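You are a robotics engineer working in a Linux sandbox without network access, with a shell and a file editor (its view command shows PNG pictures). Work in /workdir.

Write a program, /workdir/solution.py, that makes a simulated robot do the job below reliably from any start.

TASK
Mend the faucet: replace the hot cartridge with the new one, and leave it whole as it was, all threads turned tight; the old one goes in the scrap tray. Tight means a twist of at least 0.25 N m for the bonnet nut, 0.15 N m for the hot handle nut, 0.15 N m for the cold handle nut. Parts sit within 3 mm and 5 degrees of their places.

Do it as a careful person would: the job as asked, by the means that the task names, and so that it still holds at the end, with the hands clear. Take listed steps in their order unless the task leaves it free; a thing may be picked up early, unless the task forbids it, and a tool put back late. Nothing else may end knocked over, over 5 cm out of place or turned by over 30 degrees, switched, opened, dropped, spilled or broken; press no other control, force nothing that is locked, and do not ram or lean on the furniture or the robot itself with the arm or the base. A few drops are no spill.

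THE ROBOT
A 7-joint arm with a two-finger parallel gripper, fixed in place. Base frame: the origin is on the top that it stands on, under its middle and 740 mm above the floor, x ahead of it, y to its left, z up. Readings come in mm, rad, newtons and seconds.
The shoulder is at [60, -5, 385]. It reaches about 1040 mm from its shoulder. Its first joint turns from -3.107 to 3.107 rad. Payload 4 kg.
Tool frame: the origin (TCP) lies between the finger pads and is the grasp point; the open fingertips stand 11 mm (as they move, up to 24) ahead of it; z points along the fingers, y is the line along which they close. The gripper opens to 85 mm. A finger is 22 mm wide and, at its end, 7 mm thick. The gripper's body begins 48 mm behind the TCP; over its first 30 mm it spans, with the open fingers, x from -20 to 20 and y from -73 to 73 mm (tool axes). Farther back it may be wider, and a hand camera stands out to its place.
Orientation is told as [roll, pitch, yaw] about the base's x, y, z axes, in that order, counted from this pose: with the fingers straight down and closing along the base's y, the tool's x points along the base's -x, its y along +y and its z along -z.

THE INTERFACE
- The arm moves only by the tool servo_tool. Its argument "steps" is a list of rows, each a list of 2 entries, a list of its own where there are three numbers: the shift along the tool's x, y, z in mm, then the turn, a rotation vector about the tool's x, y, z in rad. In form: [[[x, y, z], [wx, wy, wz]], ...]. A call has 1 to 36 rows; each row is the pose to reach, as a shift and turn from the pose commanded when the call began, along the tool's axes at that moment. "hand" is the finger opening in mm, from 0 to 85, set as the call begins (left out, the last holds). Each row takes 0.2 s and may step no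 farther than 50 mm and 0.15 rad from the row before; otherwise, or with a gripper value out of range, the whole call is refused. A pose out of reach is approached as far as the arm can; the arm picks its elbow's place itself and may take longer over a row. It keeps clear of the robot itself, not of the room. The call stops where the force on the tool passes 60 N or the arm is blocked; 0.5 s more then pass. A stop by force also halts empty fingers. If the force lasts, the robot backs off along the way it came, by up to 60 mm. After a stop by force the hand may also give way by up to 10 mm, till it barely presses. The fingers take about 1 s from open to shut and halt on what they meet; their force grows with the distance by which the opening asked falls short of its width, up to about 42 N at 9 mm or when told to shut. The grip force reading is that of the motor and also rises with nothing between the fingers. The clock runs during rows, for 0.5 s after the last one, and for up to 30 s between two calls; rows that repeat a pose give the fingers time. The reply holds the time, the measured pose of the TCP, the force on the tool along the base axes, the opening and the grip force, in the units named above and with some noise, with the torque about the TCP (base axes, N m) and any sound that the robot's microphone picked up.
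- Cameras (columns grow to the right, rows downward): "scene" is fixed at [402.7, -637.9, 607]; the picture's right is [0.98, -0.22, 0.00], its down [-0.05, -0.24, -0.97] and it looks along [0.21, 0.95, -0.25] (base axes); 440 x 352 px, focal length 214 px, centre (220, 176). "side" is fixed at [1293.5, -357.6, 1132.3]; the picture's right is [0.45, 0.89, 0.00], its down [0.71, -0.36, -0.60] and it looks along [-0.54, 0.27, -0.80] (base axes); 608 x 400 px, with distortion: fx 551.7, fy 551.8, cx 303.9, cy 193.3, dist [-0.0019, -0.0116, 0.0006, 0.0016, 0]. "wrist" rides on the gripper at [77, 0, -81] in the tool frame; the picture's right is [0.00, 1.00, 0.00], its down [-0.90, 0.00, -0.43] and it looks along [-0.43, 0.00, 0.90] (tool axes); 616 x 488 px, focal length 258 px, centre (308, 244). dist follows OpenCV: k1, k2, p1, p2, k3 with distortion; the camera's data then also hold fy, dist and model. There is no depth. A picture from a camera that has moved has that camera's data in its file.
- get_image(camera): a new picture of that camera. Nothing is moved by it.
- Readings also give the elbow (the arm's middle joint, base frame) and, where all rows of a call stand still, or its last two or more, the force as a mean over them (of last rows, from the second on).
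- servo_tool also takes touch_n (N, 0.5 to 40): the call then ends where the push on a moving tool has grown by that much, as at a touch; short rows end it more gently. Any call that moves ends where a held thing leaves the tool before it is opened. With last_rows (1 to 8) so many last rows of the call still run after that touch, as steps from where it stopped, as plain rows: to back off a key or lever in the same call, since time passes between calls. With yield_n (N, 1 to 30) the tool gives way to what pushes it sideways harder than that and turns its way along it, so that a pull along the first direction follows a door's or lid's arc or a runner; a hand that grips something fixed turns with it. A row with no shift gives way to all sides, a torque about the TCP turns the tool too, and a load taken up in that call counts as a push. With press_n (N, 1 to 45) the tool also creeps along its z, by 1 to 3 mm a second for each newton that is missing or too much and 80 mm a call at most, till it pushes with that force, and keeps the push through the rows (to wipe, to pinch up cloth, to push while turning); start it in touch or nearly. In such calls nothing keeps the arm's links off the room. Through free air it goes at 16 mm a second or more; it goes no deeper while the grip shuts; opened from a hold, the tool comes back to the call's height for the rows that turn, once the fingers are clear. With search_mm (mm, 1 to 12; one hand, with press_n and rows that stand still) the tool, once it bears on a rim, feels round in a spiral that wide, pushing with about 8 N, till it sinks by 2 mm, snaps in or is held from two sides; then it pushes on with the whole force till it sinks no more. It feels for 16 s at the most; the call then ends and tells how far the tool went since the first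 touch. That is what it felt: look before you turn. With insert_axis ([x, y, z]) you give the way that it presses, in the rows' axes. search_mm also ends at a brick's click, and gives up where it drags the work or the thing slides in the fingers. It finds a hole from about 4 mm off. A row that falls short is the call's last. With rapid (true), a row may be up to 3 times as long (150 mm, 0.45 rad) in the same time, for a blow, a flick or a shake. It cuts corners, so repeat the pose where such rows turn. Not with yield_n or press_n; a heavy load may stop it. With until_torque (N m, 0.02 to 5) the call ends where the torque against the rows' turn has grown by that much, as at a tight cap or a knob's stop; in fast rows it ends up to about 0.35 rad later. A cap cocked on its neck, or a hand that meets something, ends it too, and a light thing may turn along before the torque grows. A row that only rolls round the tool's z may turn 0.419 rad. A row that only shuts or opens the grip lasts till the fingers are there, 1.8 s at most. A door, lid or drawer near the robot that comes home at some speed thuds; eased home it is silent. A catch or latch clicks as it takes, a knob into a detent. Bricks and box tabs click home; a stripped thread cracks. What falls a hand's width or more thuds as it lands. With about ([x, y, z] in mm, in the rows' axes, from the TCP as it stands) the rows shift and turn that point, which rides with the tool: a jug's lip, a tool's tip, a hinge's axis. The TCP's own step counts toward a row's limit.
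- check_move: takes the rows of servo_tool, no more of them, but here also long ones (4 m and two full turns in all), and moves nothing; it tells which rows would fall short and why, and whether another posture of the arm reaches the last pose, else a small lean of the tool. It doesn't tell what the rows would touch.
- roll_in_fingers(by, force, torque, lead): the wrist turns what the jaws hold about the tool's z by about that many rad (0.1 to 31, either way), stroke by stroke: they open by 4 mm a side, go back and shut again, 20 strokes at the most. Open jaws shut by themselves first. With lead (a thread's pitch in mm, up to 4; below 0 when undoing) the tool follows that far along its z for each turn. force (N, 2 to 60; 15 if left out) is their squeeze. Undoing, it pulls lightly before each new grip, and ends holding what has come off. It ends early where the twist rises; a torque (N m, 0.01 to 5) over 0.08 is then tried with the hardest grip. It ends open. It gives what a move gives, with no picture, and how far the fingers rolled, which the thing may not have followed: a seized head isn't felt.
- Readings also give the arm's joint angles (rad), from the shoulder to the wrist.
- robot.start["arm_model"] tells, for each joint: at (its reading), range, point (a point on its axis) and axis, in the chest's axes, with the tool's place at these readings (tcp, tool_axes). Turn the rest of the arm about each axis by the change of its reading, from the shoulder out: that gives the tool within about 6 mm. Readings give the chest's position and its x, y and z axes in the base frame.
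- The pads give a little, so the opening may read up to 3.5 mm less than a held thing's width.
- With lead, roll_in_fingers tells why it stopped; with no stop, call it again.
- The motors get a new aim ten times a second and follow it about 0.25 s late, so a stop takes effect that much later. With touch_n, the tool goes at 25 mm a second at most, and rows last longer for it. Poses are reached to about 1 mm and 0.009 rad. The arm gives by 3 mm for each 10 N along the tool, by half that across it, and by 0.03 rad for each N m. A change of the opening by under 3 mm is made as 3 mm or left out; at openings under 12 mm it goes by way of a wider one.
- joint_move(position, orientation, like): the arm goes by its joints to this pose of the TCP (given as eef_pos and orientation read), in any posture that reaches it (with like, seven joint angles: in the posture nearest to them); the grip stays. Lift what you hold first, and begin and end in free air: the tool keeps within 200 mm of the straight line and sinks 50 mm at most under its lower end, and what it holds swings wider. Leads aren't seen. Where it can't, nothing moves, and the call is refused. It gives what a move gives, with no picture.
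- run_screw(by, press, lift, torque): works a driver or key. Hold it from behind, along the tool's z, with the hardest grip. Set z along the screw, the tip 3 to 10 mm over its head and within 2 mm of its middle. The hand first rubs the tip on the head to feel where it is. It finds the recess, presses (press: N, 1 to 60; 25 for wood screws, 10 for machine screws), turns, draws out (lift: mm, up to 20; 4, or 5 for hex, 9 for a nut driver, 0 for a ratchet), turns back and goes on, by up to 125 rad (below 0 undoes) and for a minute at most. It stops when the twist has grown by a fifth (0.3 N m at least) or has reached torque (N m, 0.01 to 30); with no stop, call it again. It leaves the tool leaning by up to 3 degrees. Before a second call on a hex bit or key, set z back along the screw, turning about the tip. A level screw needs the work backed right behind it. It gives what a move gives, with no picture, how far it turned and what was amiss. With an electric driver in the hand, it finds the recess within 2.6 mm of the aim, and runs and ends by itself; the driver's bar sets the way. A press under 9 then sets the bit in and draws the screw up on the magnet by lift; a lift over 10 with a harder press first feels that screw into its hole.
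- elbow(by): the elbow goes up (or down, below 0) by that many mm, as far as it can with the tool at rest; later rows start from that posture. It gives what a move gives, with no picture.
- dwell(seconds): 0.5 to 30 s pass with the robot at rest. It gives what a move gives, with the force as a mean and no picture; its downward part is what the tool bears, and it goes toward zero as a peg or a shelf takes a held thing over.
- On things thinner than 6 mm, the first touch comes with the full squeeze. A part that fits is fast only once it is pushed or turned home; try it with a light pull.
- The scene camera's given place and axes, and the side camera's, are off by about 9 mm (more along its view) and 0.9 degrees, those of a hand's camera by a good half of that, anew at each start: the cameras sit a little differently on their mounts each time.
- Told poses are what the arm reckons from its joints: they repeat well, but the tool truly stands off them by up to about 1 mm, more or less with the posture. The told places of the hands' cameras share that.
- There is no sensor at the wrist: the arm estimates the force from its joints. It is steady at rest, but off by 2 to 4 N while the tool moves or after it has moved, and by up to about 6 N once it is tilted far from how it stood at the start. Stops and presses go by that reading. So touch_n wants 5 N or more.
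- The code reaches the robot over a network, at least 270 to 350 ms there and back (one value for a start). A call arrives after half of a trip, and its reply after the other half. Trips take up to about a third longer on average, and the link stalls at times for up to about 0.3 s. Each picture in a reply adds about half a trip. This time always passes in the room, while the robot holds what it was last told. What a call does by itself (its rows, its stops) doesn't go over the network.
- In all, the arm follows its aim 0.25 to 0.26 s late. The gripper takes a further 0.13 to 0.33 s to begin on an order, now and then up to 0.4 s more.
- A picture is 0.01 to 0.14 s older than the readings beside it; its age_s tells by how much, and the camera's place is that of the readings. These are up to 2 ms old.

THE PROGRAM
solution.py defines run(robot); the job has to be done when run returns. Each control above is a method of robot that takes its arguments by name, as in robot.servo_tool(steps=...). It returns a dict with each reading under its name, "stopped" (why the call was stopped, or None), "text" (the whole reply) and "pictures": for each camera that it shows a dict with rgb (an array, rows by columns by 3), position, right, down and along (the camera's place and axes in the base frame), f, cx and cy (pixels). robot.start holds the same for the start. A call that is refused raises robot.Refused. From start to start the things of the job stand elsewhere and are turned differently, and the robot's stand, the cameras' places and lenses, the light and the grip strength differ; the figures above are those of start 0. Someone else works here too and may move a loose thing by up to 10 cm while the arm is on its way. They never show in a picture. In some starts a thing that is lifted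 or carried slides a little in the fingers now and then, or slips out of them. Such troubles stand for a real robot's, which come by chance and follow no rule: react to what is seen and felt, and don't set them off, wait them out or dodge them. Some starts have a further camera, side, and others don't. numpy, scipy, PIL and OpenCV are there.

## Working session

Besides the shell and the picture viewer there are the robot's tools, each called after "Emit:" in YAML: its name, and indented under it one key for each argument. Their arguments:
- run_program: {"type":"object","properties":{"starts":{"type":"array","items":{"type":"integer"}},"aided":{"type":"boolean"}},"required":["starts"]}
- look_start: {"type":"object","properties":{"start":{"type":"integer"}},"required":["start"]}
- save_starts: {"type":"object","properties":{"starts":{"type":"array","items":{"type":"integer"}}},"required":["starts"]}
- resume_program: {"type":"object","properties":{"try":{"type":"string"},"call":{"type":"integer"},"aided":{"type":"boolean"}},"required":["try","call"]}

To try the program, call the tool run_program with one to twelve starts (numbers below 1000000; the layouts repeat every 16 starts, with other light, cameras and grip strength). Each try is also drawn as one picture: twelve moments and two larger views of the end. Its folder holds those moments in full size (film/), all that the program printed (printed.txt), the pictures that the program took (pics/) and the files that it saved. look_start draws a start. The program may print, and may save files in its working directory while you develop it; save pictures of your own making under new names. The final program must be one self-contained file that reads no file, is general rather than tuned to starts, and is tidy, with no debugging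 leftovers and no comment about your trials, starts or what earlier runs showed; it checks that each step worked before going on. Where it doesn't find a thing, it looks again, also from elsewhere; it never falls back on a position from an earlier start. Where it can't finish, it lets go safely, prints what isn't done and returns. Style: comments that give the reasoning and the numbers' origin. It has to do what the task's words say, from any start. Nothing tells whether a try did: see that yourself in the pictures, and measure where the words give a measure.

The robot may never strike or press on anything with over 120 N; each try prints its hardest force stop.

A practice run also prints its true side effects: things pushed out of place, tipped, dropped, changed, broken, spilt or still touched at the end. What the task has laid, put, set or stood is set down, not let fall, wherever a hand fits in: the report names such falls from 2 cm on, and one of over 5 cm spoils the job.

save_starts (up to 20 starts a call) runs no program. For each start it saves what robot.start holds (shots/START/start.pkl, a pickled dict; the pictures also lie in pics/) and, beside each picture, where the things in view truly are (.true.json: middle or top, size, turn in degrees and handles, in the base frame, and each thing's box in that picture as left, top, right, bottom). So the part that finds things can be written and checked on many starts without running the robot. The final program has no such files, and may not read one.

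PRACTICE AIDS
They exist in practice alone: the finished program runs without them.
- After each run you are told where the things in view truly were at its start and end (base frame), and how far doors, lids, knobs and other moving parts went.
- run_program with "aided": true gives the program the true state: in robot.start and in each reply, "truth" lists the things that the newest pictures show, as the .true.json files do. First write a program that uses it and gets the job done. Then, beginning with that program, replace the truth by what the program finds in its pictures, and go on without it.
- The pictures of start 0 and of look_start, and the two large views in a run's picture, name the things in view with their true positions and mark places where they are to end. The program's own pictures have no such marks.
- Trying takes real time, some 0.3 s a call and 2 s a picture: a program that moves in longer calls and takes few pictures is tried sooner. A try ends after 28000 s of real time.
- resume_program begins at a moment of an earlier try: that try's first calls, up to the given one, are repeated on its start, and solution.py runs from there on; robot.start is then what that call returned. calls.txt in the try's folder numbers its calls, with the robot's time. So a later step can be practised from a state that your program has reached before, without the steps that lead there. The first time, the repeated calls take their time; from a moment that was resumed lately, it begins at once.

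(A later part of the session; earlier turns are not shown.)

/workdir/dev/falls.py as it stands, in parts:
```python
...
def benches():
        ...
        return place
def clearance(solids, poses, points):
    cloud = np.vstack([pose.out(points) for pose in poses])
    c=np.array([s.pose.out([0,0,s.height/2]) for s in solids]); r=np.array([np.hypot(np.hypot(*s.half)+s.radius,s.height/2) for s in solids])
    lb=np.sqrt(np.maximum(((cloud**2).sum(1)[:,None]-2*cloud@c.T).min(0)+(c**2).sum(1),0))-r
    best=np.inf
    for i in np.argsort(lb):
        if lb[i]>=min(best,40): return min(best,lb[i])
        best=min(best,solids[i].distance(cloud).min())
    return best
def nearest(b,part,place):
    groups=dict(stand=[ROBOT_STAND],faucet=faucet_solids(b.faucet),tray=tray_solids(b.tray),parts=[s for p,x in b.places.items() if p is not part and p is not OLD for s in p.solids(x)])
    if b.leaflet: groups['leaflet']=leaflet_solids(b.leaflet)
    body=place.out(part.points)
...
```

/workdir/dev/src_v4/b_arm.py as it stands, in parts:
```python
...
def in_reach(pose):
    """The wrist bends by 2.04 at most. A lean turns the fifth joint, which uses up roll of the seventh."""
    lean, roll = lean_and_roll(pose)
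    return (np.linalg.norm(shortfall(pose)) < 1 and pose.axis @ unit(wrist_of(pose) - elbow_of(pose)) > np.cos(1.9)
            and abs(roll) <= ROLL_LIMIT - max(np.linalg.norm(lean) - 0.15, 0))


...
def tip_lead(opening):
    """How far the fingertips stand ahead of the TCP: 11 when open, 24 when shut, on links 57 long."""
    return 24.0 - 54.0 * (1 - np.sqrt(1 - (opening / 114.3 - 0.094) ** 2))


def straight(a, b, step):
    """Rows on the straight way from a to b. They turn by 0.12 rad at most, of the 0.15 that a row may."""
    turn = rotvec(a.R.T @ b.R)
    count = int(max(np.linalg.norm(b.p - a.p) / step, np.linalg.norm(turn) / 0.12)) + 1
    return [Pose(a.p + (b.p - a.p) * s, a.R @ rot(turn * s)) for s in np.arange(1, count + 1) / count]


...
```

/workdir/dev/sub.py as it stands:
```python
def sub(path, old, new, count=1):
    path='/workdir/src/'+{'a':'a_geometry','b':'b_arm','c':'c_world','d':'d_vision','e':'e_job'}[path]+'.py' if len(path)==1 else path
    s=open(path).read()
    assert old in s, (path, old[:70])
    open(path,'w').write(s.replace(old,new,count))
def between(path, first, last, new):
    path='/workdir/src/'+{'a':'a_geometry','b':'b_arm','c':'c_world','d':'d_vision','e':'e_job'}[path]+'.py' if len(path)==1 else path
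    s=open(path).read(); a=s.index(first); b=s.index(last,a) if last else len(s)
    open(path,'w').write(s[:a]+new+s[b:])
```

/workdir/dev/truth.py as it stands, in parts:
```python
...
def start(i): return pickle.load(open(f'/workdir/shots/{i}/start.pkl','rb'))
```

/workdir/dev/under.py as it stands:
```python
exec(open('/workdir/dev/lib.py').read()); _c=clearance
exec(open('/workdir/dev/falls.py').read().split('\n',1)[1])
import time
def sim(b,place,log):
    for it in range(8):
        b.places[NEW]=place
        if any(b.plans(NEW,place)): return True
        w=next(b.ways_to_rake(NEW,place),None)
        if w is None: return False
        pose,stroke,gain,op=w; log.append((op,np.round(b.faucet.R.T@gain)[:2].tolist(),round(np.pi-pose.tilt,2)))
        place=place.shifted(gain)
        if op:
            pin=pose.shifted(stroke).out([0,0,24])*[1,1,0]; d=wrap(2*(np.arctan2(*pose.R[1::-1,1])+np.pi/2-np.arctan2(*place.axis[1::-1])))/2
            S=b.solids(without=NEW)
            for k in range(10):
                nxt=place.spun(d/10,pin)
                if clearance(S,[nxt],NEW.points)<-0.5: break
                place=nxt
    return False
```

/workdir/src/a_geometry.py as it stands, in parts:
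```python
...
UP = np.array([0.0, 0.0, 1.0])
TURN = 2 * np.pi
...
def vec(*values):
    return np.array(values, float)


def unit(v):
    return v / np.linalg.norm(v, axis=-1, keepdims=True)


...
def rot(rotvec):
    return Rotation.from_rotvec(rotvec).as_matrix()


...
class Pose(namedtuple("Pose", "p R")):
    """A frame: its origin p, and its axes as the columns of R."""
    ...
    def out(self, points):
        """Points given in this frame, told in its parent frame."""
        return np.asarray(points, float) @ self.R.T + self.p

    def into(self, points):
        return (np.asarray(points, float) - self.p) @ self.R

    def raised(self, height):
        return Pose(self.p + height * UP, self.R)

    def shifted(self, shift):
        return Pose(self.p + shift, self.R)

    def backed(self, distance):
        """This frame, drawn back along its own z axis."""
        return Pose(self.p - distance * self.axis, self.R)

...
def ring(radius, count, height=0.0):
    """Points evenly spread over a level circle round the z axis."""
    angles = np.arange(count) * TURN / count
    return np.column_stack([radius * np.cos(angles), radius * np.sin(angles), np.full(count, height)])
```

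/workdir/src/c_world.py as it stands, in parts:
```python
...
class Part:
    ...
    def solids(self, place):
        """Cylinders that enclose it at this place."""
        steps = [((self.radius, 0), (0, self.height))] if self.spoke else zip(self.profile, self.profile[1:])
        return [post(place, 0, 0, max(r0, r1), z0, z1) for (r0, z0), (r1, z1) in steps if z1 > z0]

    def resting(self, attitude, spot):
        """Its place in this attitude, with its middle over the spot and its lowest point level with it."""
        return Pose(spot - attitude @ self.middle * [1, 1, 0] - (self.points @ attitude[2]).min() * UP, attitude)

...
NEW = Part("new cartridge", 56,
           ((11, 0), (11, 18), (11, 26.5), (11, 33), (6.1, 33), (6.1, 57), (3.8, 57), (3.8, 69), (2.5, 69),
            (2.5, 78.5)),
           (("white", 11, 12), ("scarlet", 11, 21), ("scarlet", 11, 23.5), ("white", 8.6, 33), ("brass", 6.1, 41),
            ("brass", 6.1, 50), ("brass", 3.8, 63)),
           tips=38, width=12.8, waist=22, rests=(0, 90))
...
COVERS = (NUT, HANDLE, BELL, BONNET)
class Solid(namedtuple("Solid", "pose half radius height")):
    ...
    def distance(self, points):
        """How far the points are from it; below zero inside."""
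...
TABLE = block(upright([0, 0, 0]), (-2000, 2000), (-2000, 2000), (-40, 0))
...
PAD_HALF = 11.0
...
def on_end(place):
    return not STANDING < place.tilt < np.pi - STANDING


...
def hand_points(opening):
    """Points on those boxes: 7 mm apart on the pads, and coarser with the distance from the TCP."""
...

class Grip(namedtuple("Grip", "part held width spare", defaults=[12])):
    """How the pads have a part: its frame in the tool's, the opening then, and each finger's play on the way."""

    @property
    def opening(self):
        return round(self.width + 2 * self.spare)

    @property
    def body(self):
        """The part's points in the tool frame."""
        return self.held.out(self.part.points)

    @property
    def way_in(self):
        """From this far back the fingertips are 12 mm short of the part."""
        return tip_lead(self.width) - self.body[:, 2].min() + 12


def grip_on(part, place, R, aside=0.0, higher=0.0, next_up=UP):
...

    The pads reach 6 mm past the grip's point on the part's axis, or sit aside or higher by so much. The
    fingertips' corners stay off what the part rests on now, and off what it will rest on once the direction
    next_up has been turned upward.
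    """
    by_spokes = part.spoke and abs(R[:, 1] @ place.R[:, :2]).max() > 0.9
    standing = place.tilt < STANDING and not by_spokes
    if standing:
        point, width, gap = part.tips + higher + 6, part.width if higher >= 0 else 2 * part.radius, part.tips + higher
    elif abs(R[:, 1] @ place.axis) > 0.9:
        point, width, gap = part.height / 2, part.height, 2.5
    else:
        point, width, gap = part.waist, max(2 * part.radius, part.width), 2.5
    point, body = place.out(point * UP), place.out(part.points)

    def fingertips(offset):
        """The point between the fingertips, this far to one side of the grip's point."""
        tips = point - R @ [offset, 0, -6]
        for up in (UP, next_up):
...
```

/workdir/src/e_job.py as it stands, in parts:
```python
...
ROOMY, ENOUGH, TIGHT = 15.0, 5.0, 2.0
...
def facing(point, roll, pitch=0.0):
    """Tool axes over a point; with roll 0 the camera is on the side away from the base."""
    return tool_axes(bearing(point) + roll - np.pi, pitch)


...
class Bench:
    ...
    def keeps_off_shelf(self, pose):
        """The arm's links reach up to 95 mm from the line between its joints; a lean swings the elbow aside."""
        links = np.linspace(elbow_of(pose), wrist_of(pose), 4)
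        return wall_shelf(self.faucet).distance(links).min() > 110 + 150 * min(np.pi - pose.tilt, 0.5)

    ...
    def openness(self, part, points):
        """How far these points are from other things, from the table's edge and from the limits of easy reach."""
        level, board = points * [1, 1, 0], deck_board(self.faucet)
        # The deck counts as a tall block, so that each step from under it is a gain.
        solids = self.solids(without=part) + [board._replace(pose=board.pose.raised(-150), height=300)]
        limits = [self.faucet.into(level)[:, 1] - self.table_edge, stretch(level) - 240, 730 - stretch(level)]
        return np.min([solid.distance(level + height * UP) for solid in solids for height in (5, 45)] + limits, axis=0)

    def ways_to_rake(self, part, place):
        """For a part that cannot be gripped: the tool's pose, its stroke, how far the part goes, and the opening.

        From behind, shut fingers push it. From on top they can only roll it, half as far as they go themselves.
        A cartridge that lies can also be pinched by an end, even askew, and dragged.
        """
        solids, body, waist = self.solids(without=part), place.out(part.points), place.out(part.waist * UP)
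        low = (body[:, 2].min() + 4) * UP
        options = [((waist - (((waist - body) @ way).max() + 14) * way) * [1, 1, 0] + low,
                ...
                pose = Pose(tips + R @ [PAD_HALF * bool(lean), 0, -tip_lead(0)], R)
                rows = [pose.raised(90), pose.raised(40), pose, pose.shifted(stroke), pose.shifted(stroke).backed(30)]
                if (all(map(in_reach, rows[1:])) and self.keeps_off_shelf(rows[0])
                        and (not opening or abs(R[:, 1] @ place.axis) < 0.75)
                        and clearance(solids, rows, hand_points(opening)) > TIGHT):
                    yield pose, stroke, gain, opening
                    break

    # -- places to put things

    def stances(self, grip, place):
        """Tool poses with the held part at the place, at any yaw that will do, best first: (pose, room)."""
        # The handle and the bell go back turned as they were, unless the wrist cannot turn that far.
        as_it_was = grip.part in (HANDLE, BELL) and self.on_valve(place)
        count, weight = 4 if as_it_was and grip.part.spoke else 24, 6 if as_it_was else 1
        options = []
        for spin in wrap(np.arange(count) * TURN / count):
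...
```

```bash
cd /workdir && cat > /tmp/u2.py <<'E'
exec(open('/workdir/dev/under.py').read())
import collections
B=benches()
names=['stand','board','leg','leg','tab','tab','pipe','hot','hot','cold','spoutfoot','riser','run','outlet','leaf','leaf']
for k,q,a in ((0,[155,56,0],195),(2,[72,62,0],353),(8,[46,60,0],46),(5,[39,52,0],76),(6,[130,-60,0],133),(14,[82,61,0],351),(7,[188,46,0],292)):
    b=B[k]; b.places.pop(NEW,None); S=b.solids(); F=b.faucet
    place=NEW.resting(rot((F.yaw+np.radians(a))*UP)@rot([0,np.pi/2,0]),F.out(q))
    print(k,q,a,'leaflet',np.round(F.into(b.leaflet.p)))
    side=np.sign(q[1])
    ends=place.out([[0,0,0],[0,0,22],[0,0,78.5]])
    for nm,tips,op in (('roll',ends[1]*[1,1,0]+20*UP,0),('pinch',max(ends[::2],key=lambda p:abs(F.into(p)[1]))*[1,1,0]+4*UP,40)):
        best=[]
        for lean in (0,0.35,0.7,0.9,-0.35):
            for roll in np.arange(-6,6)*TURN/12:
                R=facing(tips,roll,lean)
                if op and abs(R[:,1]@place.axis)>0.75: continue
                pose=Pose(tips+R@[PAD_HALF*np.sign(lean),0,-24],R)
                d=[s.distance(pose.out(hand_points(op))).min() for s in S]; i=int(np.argmin(d))
                best.append((round(float(d[i]),1),lean,round(roll,1),bool(in_reach(pose)),names[i] if i<16 else 'part'))
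        best.sort(reverse=True); print('   ',nm,best[:4])
E
python3 /tmp/u2.py | sed 's/np.float64//g'
```

```text
0 [155, 56, 0] 195 leaflet [-53. 243.   0.]
    roll [(-3.1, 0, (1.6), True, 'cold'), (-3.4, 0.9, (-1.0), True, 'board'), (-3.4, 0.9, (-1.6), False, 'board'), (-3.4, 0.9, (-2.1), False, 'board')]
    pinch [(-8.3, 0.9, (-2.6), False, 'board'), (-8.6, 0.7, (-2.6), False, 'board'), (-9.0, 0.7, (-0.5), True, 'board'), (-9.3, 0.9, (-0.5), True, 'board')]
2 [72, 62, 0] 353 leaflet [-82. 246.   0.]
    roll [(-1.0, 0.7, (-2.1), False, 'board'), (-1.1, 0.9, (-1.0), True, 'board'), (-1.4, 0.7, (-1.6), False, 'part'), (-2.8, 0, (2.6), False, 'board')]
    pinch [(-5.5, 0.9, (-1.0), True, 'board'), (-7.8, 0, (2.6), False, 'board'), (-7.8, 0, (2.1), True, 'board'), (-7.8, 0, (0.0), True, 'board')]
8 [46, 60, 0] 46 leaflet [ 27. 233.   0.]
    roll [(-8.0, 0.7, (-1.6), False, 'board'), (-8.1, 0.35, (1.6), True, 'board'), (-8.1, -0.35, (-1.6), True, 'board'), (-9.0, 0.35, (2.1), False, 'board')]
    pinch [(2.1, 0, (1.0), True, 'board'), (0.8, 0.35, (-2.1), True, 'part'), (0.8, -0.35, (1.0), True, 'part'), (0.0, 0, (-2.1), True, 'riser')]
5 [39, 52, 0] 76 leaflet [ -7. 273.   0.]
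    roll [(-9.0, 0.35, (1.0), True, 'board'), (-9.0, -0.35, (-2.1), True, 'board'), (-9.4, 0.9, (-0.5), False, 'board'), (-9.4, 0.9, (-1.0), False, 'board')]
    pinch [(7.3, 0.9, (-2.6), False, 'part'), (7.0, 0.7, (-2.6), False, 'board'), (6.3, 0.35, (-2.1), False, 'part'), (6.3, -0.35, (1.0), True, 'part')]
6 [130, -60, 0] 133 leaflet [112. 260.   0.]
    roll [(7.9, 0.9, (2.6), False, 'board'), (7.0, 0.9, (2.1), False, 'board'), (-0.8, 0.7, (2.6), False, 'run'), (-1.1, 0.7, (2.1), False, 'outlet')]
    pinch [(19.9, 0.9, (2.1), False, 'board'), (10.6, 0.7, (2.1), False, 'run'), (6.2, 0.9, (2.6), False, 'board'), (3.0, 0.7, (2.6), False, 'board')]
14 [82, 61, 0] 351 leaflet [ 11. 229.   0.]
    roll [(-0.5, 0, (1.6), True, 'board'), (-0.5, 0, (-1.6), True, 'board'), (-1.3, 0.9, (-0.5), True, 'board'), (-2.0, 0.9, (-1.0), True, 'board')]
    pinch [(-7.8, 0, (2.6), False, 'board'), (-7.8, 0, (0.5), True, 'board'), (-7.8, 0, (0.0), True, 'board'), (-7.8, 0, (-2.6), False, 'board')]
7 [188, 46, 0] 292 leaflet [ 35. 137.   0.]
    roll [(-3.4, 0.9, (-2.1), False, 'board'), (-3.4, 0.9, (-2.6), False, 'board'), (-3.8, 0, (2.1), True, 'board'), (-4.2, -0.35, (1.6), True, 'board')]
    pinch [(-4.3, 0, (1.6), True, 'part'), (-5.2, 0, (2.1), True, 'board'), (-7.1, 0.7, (-0.5), True, 'leaf'), (-7.8, 0, (2.6), False, 'board')]
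```

```bash
cd /workdir && python3 - <<'E'
exec(open('/workdir/dev/sub.py').read())
between('e','    def ways_to_rake(self, part, place):','    # -- places to put things','''    def strokes(self, part, place):
        """Where the fingertips start, their stroke, how far the part goes with it, and the opening on the way there.

        From behind, shut fingers push a part. From on top they can only roll it, half as far as they go themselves.
        A cartridge that lies can also be pinched by an end and dragged.
        """
        body, waist = place.out(part.points), place.out(part.waist * UP)
        level, low = vec(1, 1, 0), (body[:, 2].min() + 4) * UP
        for way, gain in product(ring(1, 12), (20, 40)):
            yield (waist - (((waist - body) @ way).max() + 14) * way) * level + low, (gain + 4) * way, gain * way, 0
        if on_end(place):
            return
        for side, behind in product((1, -1), part.radius * vec(0.9, 0.5, 0)):
            way = side * unit(np.cross(place.axis, UP))
            yield waist - behind * way + 0.8 * part.radius * UP, (2 * behind + 14) * way, (behind + 7) * way, 0
        ends = () if part in COVERS else ((0, 60), (part.height, 40))
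        for (height, opening), way, gain in product(ends, ring(1, 12), (10, 25, 45)):
            yield place.out(height * UP) * level + low, gain * way, gain * way, opening

    def ways_to_rake(self, part, place):
        """For a part that cannot be gripped: the strokes that free it most, each with a pose for its start."""
        solids, waist = self.solids(without=part), place.out([part.waist * UP])
        options = list(self.strokes(part, place))
        gains = self.openness(part, waist + [gain for _, _, gain, _ in options]) - self.openness(part, waist)
        touching = min(clearance(solids, [place], part.points), 0) - 1
        for tips, stroke, gain, opening in (options[index] for index in np.argsort(-gains) if gains[index] > 3):
            if clearance(solids, straight(place, place.shifted(gain), 5), part.points) < touching:
                continue
            for lean, roll in product((0, 0.35, -0.35, 0.7, -0.6), vec(0, 1, -1, 2, -2, 3, -3, 4, -4) * TURN / 12):
                R = facing(tips, roll, lean)
                pose = Pose(tips + R @ [PAD_HALF * np.sign(lean), 0, -tip_lead(0)], R)
                rows = [pose.raised(90), pose.raised(40), pose, pose.shifted(stroke), pose.shifted(stroke).backed(30)]
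                # Pads that meet an end up to about 45 degrees askew swing the light part square.
                if ((not opening or abs(R[:, 1] @ place.axis) < 0.75) and all(map(in_reach, rows[1:]))
                        and self.keeps_off_shelf(rows[0]) and clearance(solids, rows, hand_points(opening)) > TIGHT):
                    yield pose, stroke, gain, opening
                    break

''')
between('c','def clearance(solids, poses, points):','class Grip','''def clearance(solids, poses, points):
    """The least distance to any solid of points that ride on these poses, or 40 if there is more room than that."""
    cloud, least = np.vstack([pose.out(points) for pose in poses]), 40.0
    for solid in solids:
        # Only the points near the sphere round a solid can matter.
        reach = np.hypot(np.hypot(*solid.half) + solid.radius, solid.height / 2) + max(least, 0)
        offsets = cloud - solid.pose.out(solid.height / 2 * UP)
        least = solid.distance(cloud[np.einsum("ij,ij->i", offsets, offsets) < reach ** 2]).min(initial=least)
    return least


''')
sub('c','''        point, width, gap = part.tips + higher + 6, part.width if higher >= 0 else 2 * part.radius, part.tips + higher
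''','''        gap = part.tips + higher
        point, width = gap + 6, part.width if higher >= 0 else 2 * part.radius
''')
E
grep -n "clearance(" src/e_job.py | cut -c1-150; dev/py <<'E'
import time
exec(open('/workdir/dev/falls.py').read().split('\n',1)[1].split('def clearance')[0])
def old(solids, poses, points):
    cloud = np.vstack([pose.out(points) for pose in poses])
    return min(solid.distance(cloud).min() for solid in solids)
b=benches()[0]; rng=np.random.default_rng(0); S=b.solids()+[TABLE]; T=[0,0]; worst=0
for i in range(300):
    p=b.faucet.out([rng.uniform(-150,350),rng.uniform(-150,200),rng.uniform(30,200)]); pose=Pose(p,facing(p,rng.uniform(-2,2),rng.uniform(-.5,.9))); rows=[pose.raised(h) for h in (0,10,30,60,90)]
    t=time.time(); a=old(S,rows,hand_points(50)); T[0]+=time.time()-t; t=time.time(); c=clearance(S,rows,hand_points(50)); T[1]+=time.time()-t; worst=max(worst,abs(min(a,40)-c))
print(T,worst)
E
```

```text
150:            if clearance(solids, across, points) >= 10 and all(map(self.keeps_off_shelf, across[1:])):
160:            if clearance(solids, [pose], hand_points(85)) > 25:
170:        return min(clearance(self.solids(without=grip.part), way, hand_points(grip.opening)), ROOMY)
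256:        touching = min(clearance(solids, [place], part.points), 0) - 1
258:            if clearance(solids, straight(place, place.shifted(gain), 5), part.points) < touching:
266:                        and self.keeps_off_shelf(rows[0]) and clearance(solids, rows, hand_points(opening)) > TIGHT):
336:            if room >= 8 and clearance(self.solids(without=grip.part), [pose], grip.body) >= 8:
346:            room = min(clearance(solids, rows, hand), clearance(solids, rows, grip.body) + 4, 8)
347:            above = min(clearance(solids, rows[-6:] + [rows[-1].raised(50)], grip.body), 8)
[5.792429685592651, 1.3437621593475342] 0
```

```bash
cd /workdir; ls; ls src dev; wc -l src/*.py
```

```text
__pycache__
dev
pics
runs
shots
solution.py
src
start0
dev:
base.py
dev.py
falls.py
final_v1.py
geo.py
lib.py
log.py
mk.sh
mont.py
py
rounds.py
sheet.py
src_v3
src_v4
state105.py
sub.py
t1.py
t10.py
t2.py
t3.py
t4.py
t5.py
t6.py
t7.py
t8.py
t9.py
tail.py
truth.py
under.py

src:
a_geometry.py
b_arm.py
c_world.py
d_vision.py
e_job.py
   122 src/a_geometry.py
   278 src/b_arm.py
   291 src/c_world.py
   444 src/d_vision.py
   947 src/e_job.py
  2082 total
```

```bash
cd /workdir; cat src/a_geometry.py src/b_arm.py
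```

```text
"""Replaces the hot cartridge of a two-handle faucet.

The hot side comes apart from the top (handle nut, cross handle, trim bell, bonnet nut), the parts wait
on the table, the old cartridge goes into the scrap tray, and the stack is rebuilt round the new one.

Everything is found with the wrist camera, whose mount is calibrated on the faucet's two index discs.
A part is recognised by laying the outline of its model over the edges in the pictures. Grips and ways
are planned against plain solids that stand for the things. Each step checks its result; after a mishap
the part is sought again, set upright if it has fallen over, and the step starts anew.

Lengths are in mm, angles in rad, forces in N, all in the base frame unless a name says otherwise.
"""
from collections import namedtuple
from contextlib import suppress
from dataclasses import dataclass, field, replace
from functools import cached_property, lru_cache
from itertools import chain, islice, product

import cv2
import numpy as np
from scipy import ndimage, optimize
from scipy.spatial.transform import Rotation

UP = np.array([0.0, 0.0, 1.0])
TURN = 2 * np.pi


class Failure(Exception):
    """A step that could not be completed."""


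class Mishap(Failure):
    """A grip that missed or was lost, or a thing that was not where it had been: worth another try."""


# ---------------------------------------------------------------------------------------- geometry


def vec(*values):
    return np.array(values, float)


def unit(v):
    return v / np.linalg.norm(v, axis=-1, keepdims=True)


def wrap(angle):
    return (angle + np.pi) % TURN - np.pi


def rot(rotvec):
    return Rotation.from_rotvec(rotvec).as_matrix()


def rotvec(R):
    return Rotation.from_matrix(R).as_rotvec()


def swing(a, b):
    """Rotation vector of the shortest turn from direction a to direction b."""
    axis = np.cross(a, b)
    sine = np.linalg.norm(axis)
    if sine < 1e-9:
        return np.zeros(3) if a @ b > 0 else np.pi * unit(np.cross(a, [0.6, 0.8, 0.1]))
    return axis / sine * np.arctan2(sine, a @ b)


class Pose(namedtuple("Pose", "p R")):
    """A frame: its origin p, and its axes as the columns of R."""

    def __matmul__(self, other):
        return Pose(self.p + self.R @ other.p, self.R @ other.R)

    def inverse(self):
        return Pose(-self.R.T @ self.p, self.R.T)

    def out(self, points):
        """Points given in this frame, told in its parent frame."""
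        return np.asarray(points, float) @ self.R.T + self.p

    def into(self, points):
        return (np.asarray(points, float) - self.p) @ self.R

    def raised(self, height):
        return Pose(self.p + height * UP, self.R)

    def shifted(self, shift):
        return Pose(self.p + shift, self.R)

    def backed(self, distance):
        """This frame, drawn back along its own z axis."""
        return Pose(self.p - distance * self.axis, self.R)

    def spun(self, angle, about):
        """This frame, turned about the upright line through a point."""
        R = rot(angle * UP)
        return Pose(about + R @ (self.p - about), R @ self.R)

    @property
    def axis(self):
        return self.R[:, 2]

    @property
    def tilt(self):
        return np.arccos(np.clip(self.R[2, 2], -1, 1))

    @property
    def yaw(self):
        return np.arctan2(self.R[1, 0], self.R[0, 0])


def upright(p, yaw=0.0):
    """A frame with its z axis straight up."""
    return Pose(np.array(p, float), rot(yaw * UP))


def ring(radius, count, height=0.0):
    """Points evenly spread over a level circle round the z axis."""
    angles = np.arange(count) * TURN / count
    return np.column_stack([radius * np.cos(angles), radius * np.sin(angles), np.full(count, height)])


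# --------------------------------------------------------------------------------------------- arm

# The tool's axes at orientation zero, and the wrist camera's place in the tool frame, as the robot's data tell.
FINGERS_DOWN = np.diag([-1.0, 1.0, -1.0])
CAMERA = vec(77, 0, -81)
# From arm_model: the shoulder, the wrist centre's distance behind the TCP, and how near and far the
# elbow's range lets that centre be (243 and 735), less a margin.
SHOULDER = vec(60, 0, 385)
WRIST_BACK = 309.5
REACH = (246.0, 720.0)
# The links' lengths, and the elbow with the upper arm upright. A wrist that is nearer to that point than the
# forearm is long would lean the upper arm backward, toward the post and the shelves behind the robot.
UPPER_ARM, FOREARM = 420.0, 314.0
ELBOW_UP = SHOULDER + UPPER_ARM * UP
# The last joint ends at 3.05; well before that the arm helps it by swinging its elbow far out.
ROLL_LIMIT = 2.5


def tool_axes(yaw, pitch=0.0):
    """Fingers down, then leaned about their closing line: a positive pitch raises the camera."""
    return rot(yaw * UP) @ FINGERS_DOWN @ rot([0, pitch, 0])


def wrist_of(pose):
    return pose.p - WRIST_BACK * pose.axis


def bearing(point):
    """The point's direction from the shoulder, seen from above."""
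    return np.arctan2(point[1] - SHOULDER[1], point[0] - SHOULDER[0])


def lean_and_roll(pose):
    """The tool's lean from straight down, and the last joint's angle with the elbow straight up."""
    lean = swing(-UP, pose.axis)
    level = rot(-lean) @ pose.R @ FINGERS_DOWN
    return lean, wrap(np.arctan2(level[1, 0], level[0, 0]) - bearing(wrist_of(pose)) + np.pi)


def shortfall(pose):
    """The shift that brings the wrist to where the arm can have it."""
    wrist = wrist_of(pose)
    outward = unit((wrist - SHOULDER) * [1, 1, 0])
    nearest = np.sqrt(max(FOREARM ** 2 - (wrist - ELBOW_UP)[2] ** 2, 0))
    offset = wrist - SHOULDER + outward * max(nearest - (wrist - SHOULDER) @ outward, 0)
    return SHOULDER + unit(offset) * np.clip(np.linalg.norm(offset), *REACH) - wrist


def elbow_of(pose):
    """Where the elbow is when it is not swung aside."""
    offset = wrist_of(pose) - SHOULDER
    distance = np.linalg.norm(offset)
    rise = np.arccos(np.clip((distance ** 2 + UPPER_ARM ** 2 - FOREARM ** 2) / (2 * distance * UPPER_ARM), -1, 1))
    return SHOULDER + UPPER_ARM * rot(rise * unit(np.cross(offset, UP))) @ unit(offset)


def in_reach(pose):
    """The wrist bends by 2.04 at most. A lean turns the fifth joint, which uses up roll of the seventh."""
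    lean, roll = lean_and_roll(pose)
    return (np.linalg.norm(shortfall(pose)) < 1 and pose.axis @ unit(wrist_of(pose) - elbow_of(pose)) > np.cos(1.9)
            and abs(roll) <= ROLL_LIMIT - max(np.linalg.norm(lean) - 0.15, 0))


def stretch(points):
    """The level distance of points from the shoulder."""
    return np.linalg.norm((points - SHOULDER)[..., :2], axis=-1)


def pulled_into_reach(pose):
    return Pose(pose.p + shortfall(pose), pose.R)


def leaned_into_reach(pose):
    """Makes up for the last 10 mm of reach by leaning the tool about its fingertips; the pads take that."""
    shift = shortfall(pose)
    shift *= 10 / max(np.linalg.norm(shift), 10)
    tips, R = pose.out([0, 0, 20]), rot(np.cross(shift, pose.axis) / WRIST_BACK) @ pose.R
    return Pose(tips - 20 * R[:, 2], R)


def tip_lead(opening):
    """How far the fingertips stand ahead of the TCP: 11 when open, 24 when shut, on links 57 long."""
    return 24.0 - 54.0 * (1 - np.sqrt(1 - (opening / 114.3 - 0.094) ** 2))


def straight(a, b, step):
    """Rows on the straight way from a to b. They turn by 0.12 rad at most, of the 0.15 that a row may."""
    turn = rotvec(a.R.T @ b.R)
    count = int(max(np.linalg.norm(b.p - a.p) / step, np.linalg.norm(turn) / 0.12)) + 1
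    return [Pose(a.p + (b.p - a.p) * s, a.R @ rot(turn * s)) for s in np.arange(1, count + 1) / count]


def sweep(a, b, step, roll_a=None):
    """Rows from a to b that swing the wrist round the shoulder and keep the last joint in its range."""
    def coordinates(pose):
        lean, roll = lean_and_roll(pose)
        wrist = wrist_of(pose)
        return np.r_[stretch(wrist), bearing(wrist), pose.p[2], roll, lean]

    def pose_at(c):
        R = rot(c[4:]) @ tool_axes(c[3] + c[1] - np.pi)
        p = SHOULDER + c[0] * vec(np.cos(c[1]), np.sin(c[1]), 0) + WRIST_BACK * R[:, 2]
        return pulled_into_reach(Pose(vec(p[0], p[1], c[2]), R))

    start, end = coordinates(a), coordinates(b)
    if roll_a is not None:
        start[3] = roll_a
    change = end - start
    angle = abs(change[3] + change[1]) + np.linalg.norm(change[4:])
    count = int(max(1.2 * np.linalg.norm(b.p - a.p) / step, angle / 0.12)) + 1
    return [pose_at(start + change * k / count) for k in range(1, count)] + [b]


class Arm:
    """Absolute moves on top of servo_tool, whose rows count from the pose last commanded."""

    def __init__(self, robot):
        self.robot = robot
        self.reply = robot.start
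        self.aim = self.pose        # the pose last commanded
        self.loaded = False         # whether the fingers are meant to hold something
        self.fell_short = False     # whether the present posture has failed to reach a pose
        self.shelf = None           # the solid that the elbow has to keep off

    @property
    def pose(self):
        """The tool's pose as last read."""
        R = Rotation.from_euler("xyz", self.reply["orientation"]).as_matrix() @ FINGERS_DOWN
        return Pose(np.array(self.reply["eef_pos"], float), R)

    @property
    def roll(self):
        """The tool's roll as lean_and_roll reckons it, but on the turn that the last joint is really on."""
        joint = self.reply["joint angles"][6]
        return joint + wrap(lean_and_roll(self.aim)[1] - joint)

    @property
    def opening(self):
        return self.reply["opening"]

    @property
    def contorted(self):
        """A lean past the forearm's line can leave the wrist folded the other way, its roll half a turn off."""
        fifth, sixth = self.reply["joint angles"][4:6]
        return self.fell_short or abs(wrap(fifth)) > 2 or (sixth < -0.4 and self.aim.axis[2] < -0.95)

    def servo(self, rows, end, **options):
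        """One call that ends on the pose end; True if it got there. Fingers that shut have lost their load."""
        self.reply = self.robot.servo_tool(steps=[[list(map(float, v)) for v in row] for row in rows], **options)
        done = not self.reply["stopped"] and "out of reach" not in self.reply["text"]
        self.aim = end if done else self.pose
        if self.loaded and (self.opening < 3 or "left the tool" in self.reply["text"]):
            raise Mishap("it slipped out of the fingers")
        return done

    def follow(self, poses, **options):
        """Runs the poses as rows and comes to rest on the last; False if it was stopped on the way."""
        poses = [row for a, b in zip([self.aim] + poses, poses) for row in straight(a, b, 45)]
        while poses:
            steps = [self.aim.inverse() @ pose for pose in poses[:22]]
            rows = [(step.p, rotvec(step.R)) for step in steps]
            # Toward half a turn, the rotation vectors of two rows may draw farther apart than is allowed.
            gaps = np.linalg.norm(np.diff([turn for _, turn in rows], axis=0), axis=1)
            count = 1 + np.argmax(np.r_[gaps > 0.145, True])
            end, poses = poses[count - 1], poses[count:]
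            if not self.servo(rows[:count] + rows[-1:] * (not poses), end, **options):
                return False
        return True

    def can_follow(self, poses):
        """Asks the arm, as the way that its wrist folds in a steep lean depends on how it got there."""
        picks = np.unique(np.linspace(0, len(poses) - 1, 36).astype(int))
        steps = [self.aim.inverse() @ poses[index] for index in picks]
        with suppress(self.robot.Refused):
            reply = self.robot.check_move(steps=[[step.p.tolist(), rotvec(step.R).tolist()] for step in steps])
            return "fall short" not in reply["text"]
        return False

    def trust_reading(self, share):
        """In free air a miss is partly joint friction, partly a wrong idea of the commanded pose.

        Friction leaves about 1 mm and 0.009 rad, so a miss of nearly three times that is all of the second kind.
        """
        miss = self.aim.inverse() @ self.pose
        turn = rotvec(miss.R)
        if np.linalg.norm(miss.p) > 2.5 or np.linalg.norm(turn) > 0.025:
            share = 1.0
        self.aim = self.aim @ Pose(miss.p * share, rot(turn * share))

    def glide(self, poses):
        """A move through free air. If something stops it, it goes back by three rows."""
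        way = [self.aim] + poses
        # The elbow swings aside by itself as the wrist rolls, so near the shelf it is watched every few rows.
        watched = self.shelf is not None and self.shelf.distance(SHOULDER) < UPPER_ARM + 60
        count = 5 if watched else len(poses)
        for first in range(0, len(poses), count):
            if watched:
                self.mind_elbow()
            if not self.follow(poses[first:first + count]):
                why, self.fell_short = self.reply["stopped"] or "out of reach", not self.reply["stopped"]
                reached = np.argmin([np.linalg.norm(pose.out(CAMERA) - self.pose.out(CAMERA)) for pose in way])
                self.follow(straight(self.aim, way[max(reached - 3, 0)], 10))
                raise Mishap("the arm was stopped in free air: " + why)
        self.trust_reading(0.3)

    def mind_elbow(self):
        """Raises the elbow again if it has swung toward the shelf, to within a link's thickness of touching."""
        if self.shelf.distance(self.reply["elbow"]) < min(self.shelf.distance(elbow_of(self.aim)) - 20, 180):
            self.reply = self.robot.elbow(by=300)

    def line(self, goal, step=30.0):
        self.glide(straight(self.aim, goal, step))

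    def settle(self, goal):
        """Goes to the goal, and again if the joints' friction left it over 0.9 mm or 0.009 rad away."""
        for _ in range(3):
            self.line(goal)
            miss = goal.inverse() @ self.pose
            if max(np.linalg.norm(miss.p), 100 * np.linalg.norm(rotvec(miss.R))) <= 0.9:
                break

    def stroke(self, angle, lead=0.0):
        """Rolls the tool about its z (clockwise from above), advancing by the lead for each turn."""
        # A row that only rolls may turn by 0.419 rad.
        count = int(abs(angle) / 0.4) + 1
        rows = [(vec(0, 0, lead * a / TURN), vec(0, 0, a)) for a in angle * np.arange(1, count + 1) / count]
        if not self.servo(rows, self.aim @ Pose(rows[-1][0], rot(rows[-1][1]))):
            raise Mishap("the wrist was stopped in a turn")

    def twist(self, angle, torque, lead):
        """Turns a nut on by the angle at most, and opens; True if it stood the torque."""
        self.reply = self.robot.roll_in_fingers(by=angle, force=40, torque=torque, lead=lead)
        self.aim = self.pose
        return "rose to the torque" in (self.reply["stopped"] or "")

    def feel(self, goal, force=6.0, step=2.0):
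        """Goes slowly toward the goal; True if a touch ended the move. The force reading wanders by 4 N."""
        return not self.follow(straight(self.aim, goal, step), touch_n=force)

    def shove(self, height, force):
        """Works the tool straight up or down by the height; False if that takes more than the force.

        Under load the arm gives sideways too, which would cock a part in its bore. So each short step is
        aimed anew from the reading, and at the end the load is let off.
        """
        start, way, done = self.aim, np.sign(height), False
        for _ in range(16):
            gone = self.pose.p[2] - start.p[2]
            done = (height - gone) * way < 1
            if done or -way * self.reply["contact_force"][2] > force:
                break
            self.follow([self.aim @ self.pose.inverse() @ leaned_into_reach(start.raised(gone + 4 * way))])
        self.follow(straight(self.aim, self.pose, 5))
        return done

    def find_hole(self):
        """Feels round for 3 mm under a light push."""
        self.follow([self.aim] * 14, press_n=8, search_mm=3)
        self.aim = self.pose

    def unfold(self, toward):
        """Goes high up, then by the joints into the plain posture: elbow up, fingers down, facing the point."""
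        self.follow([pulled_into_reach(pose) for pose in straight(self.aim, self.aim.raised(420 - self.aim.p[2]), 25)])
        angle, self.fell_short = float(bearing(toward)), False
        position = SHOULDER + vec(450 * np.cos(angle), 450 * np.sin(angle), 35)
        with suppress(self.robot.Refused):
            self.reply = self.robot.joint_move(position=position.tolist(), orientation=[0, 0, wrap(angle + np.pi)],
                                               like=[angle, 0.3, 0, 1.5, 0, 1.3, 0])
        self.aim = self.pose

    def grip(self, opening):
        self.servo([(np.zeros(3), np.zeros(3))], self.aim, hand=float(opening))

    def wait(self, seconds):
        self.reply = self.robot.dwell(seconds=seconds)

    def picture(self):
        return self.robot.get_image(camera="wrist")["pictures"]["wrist"]
```

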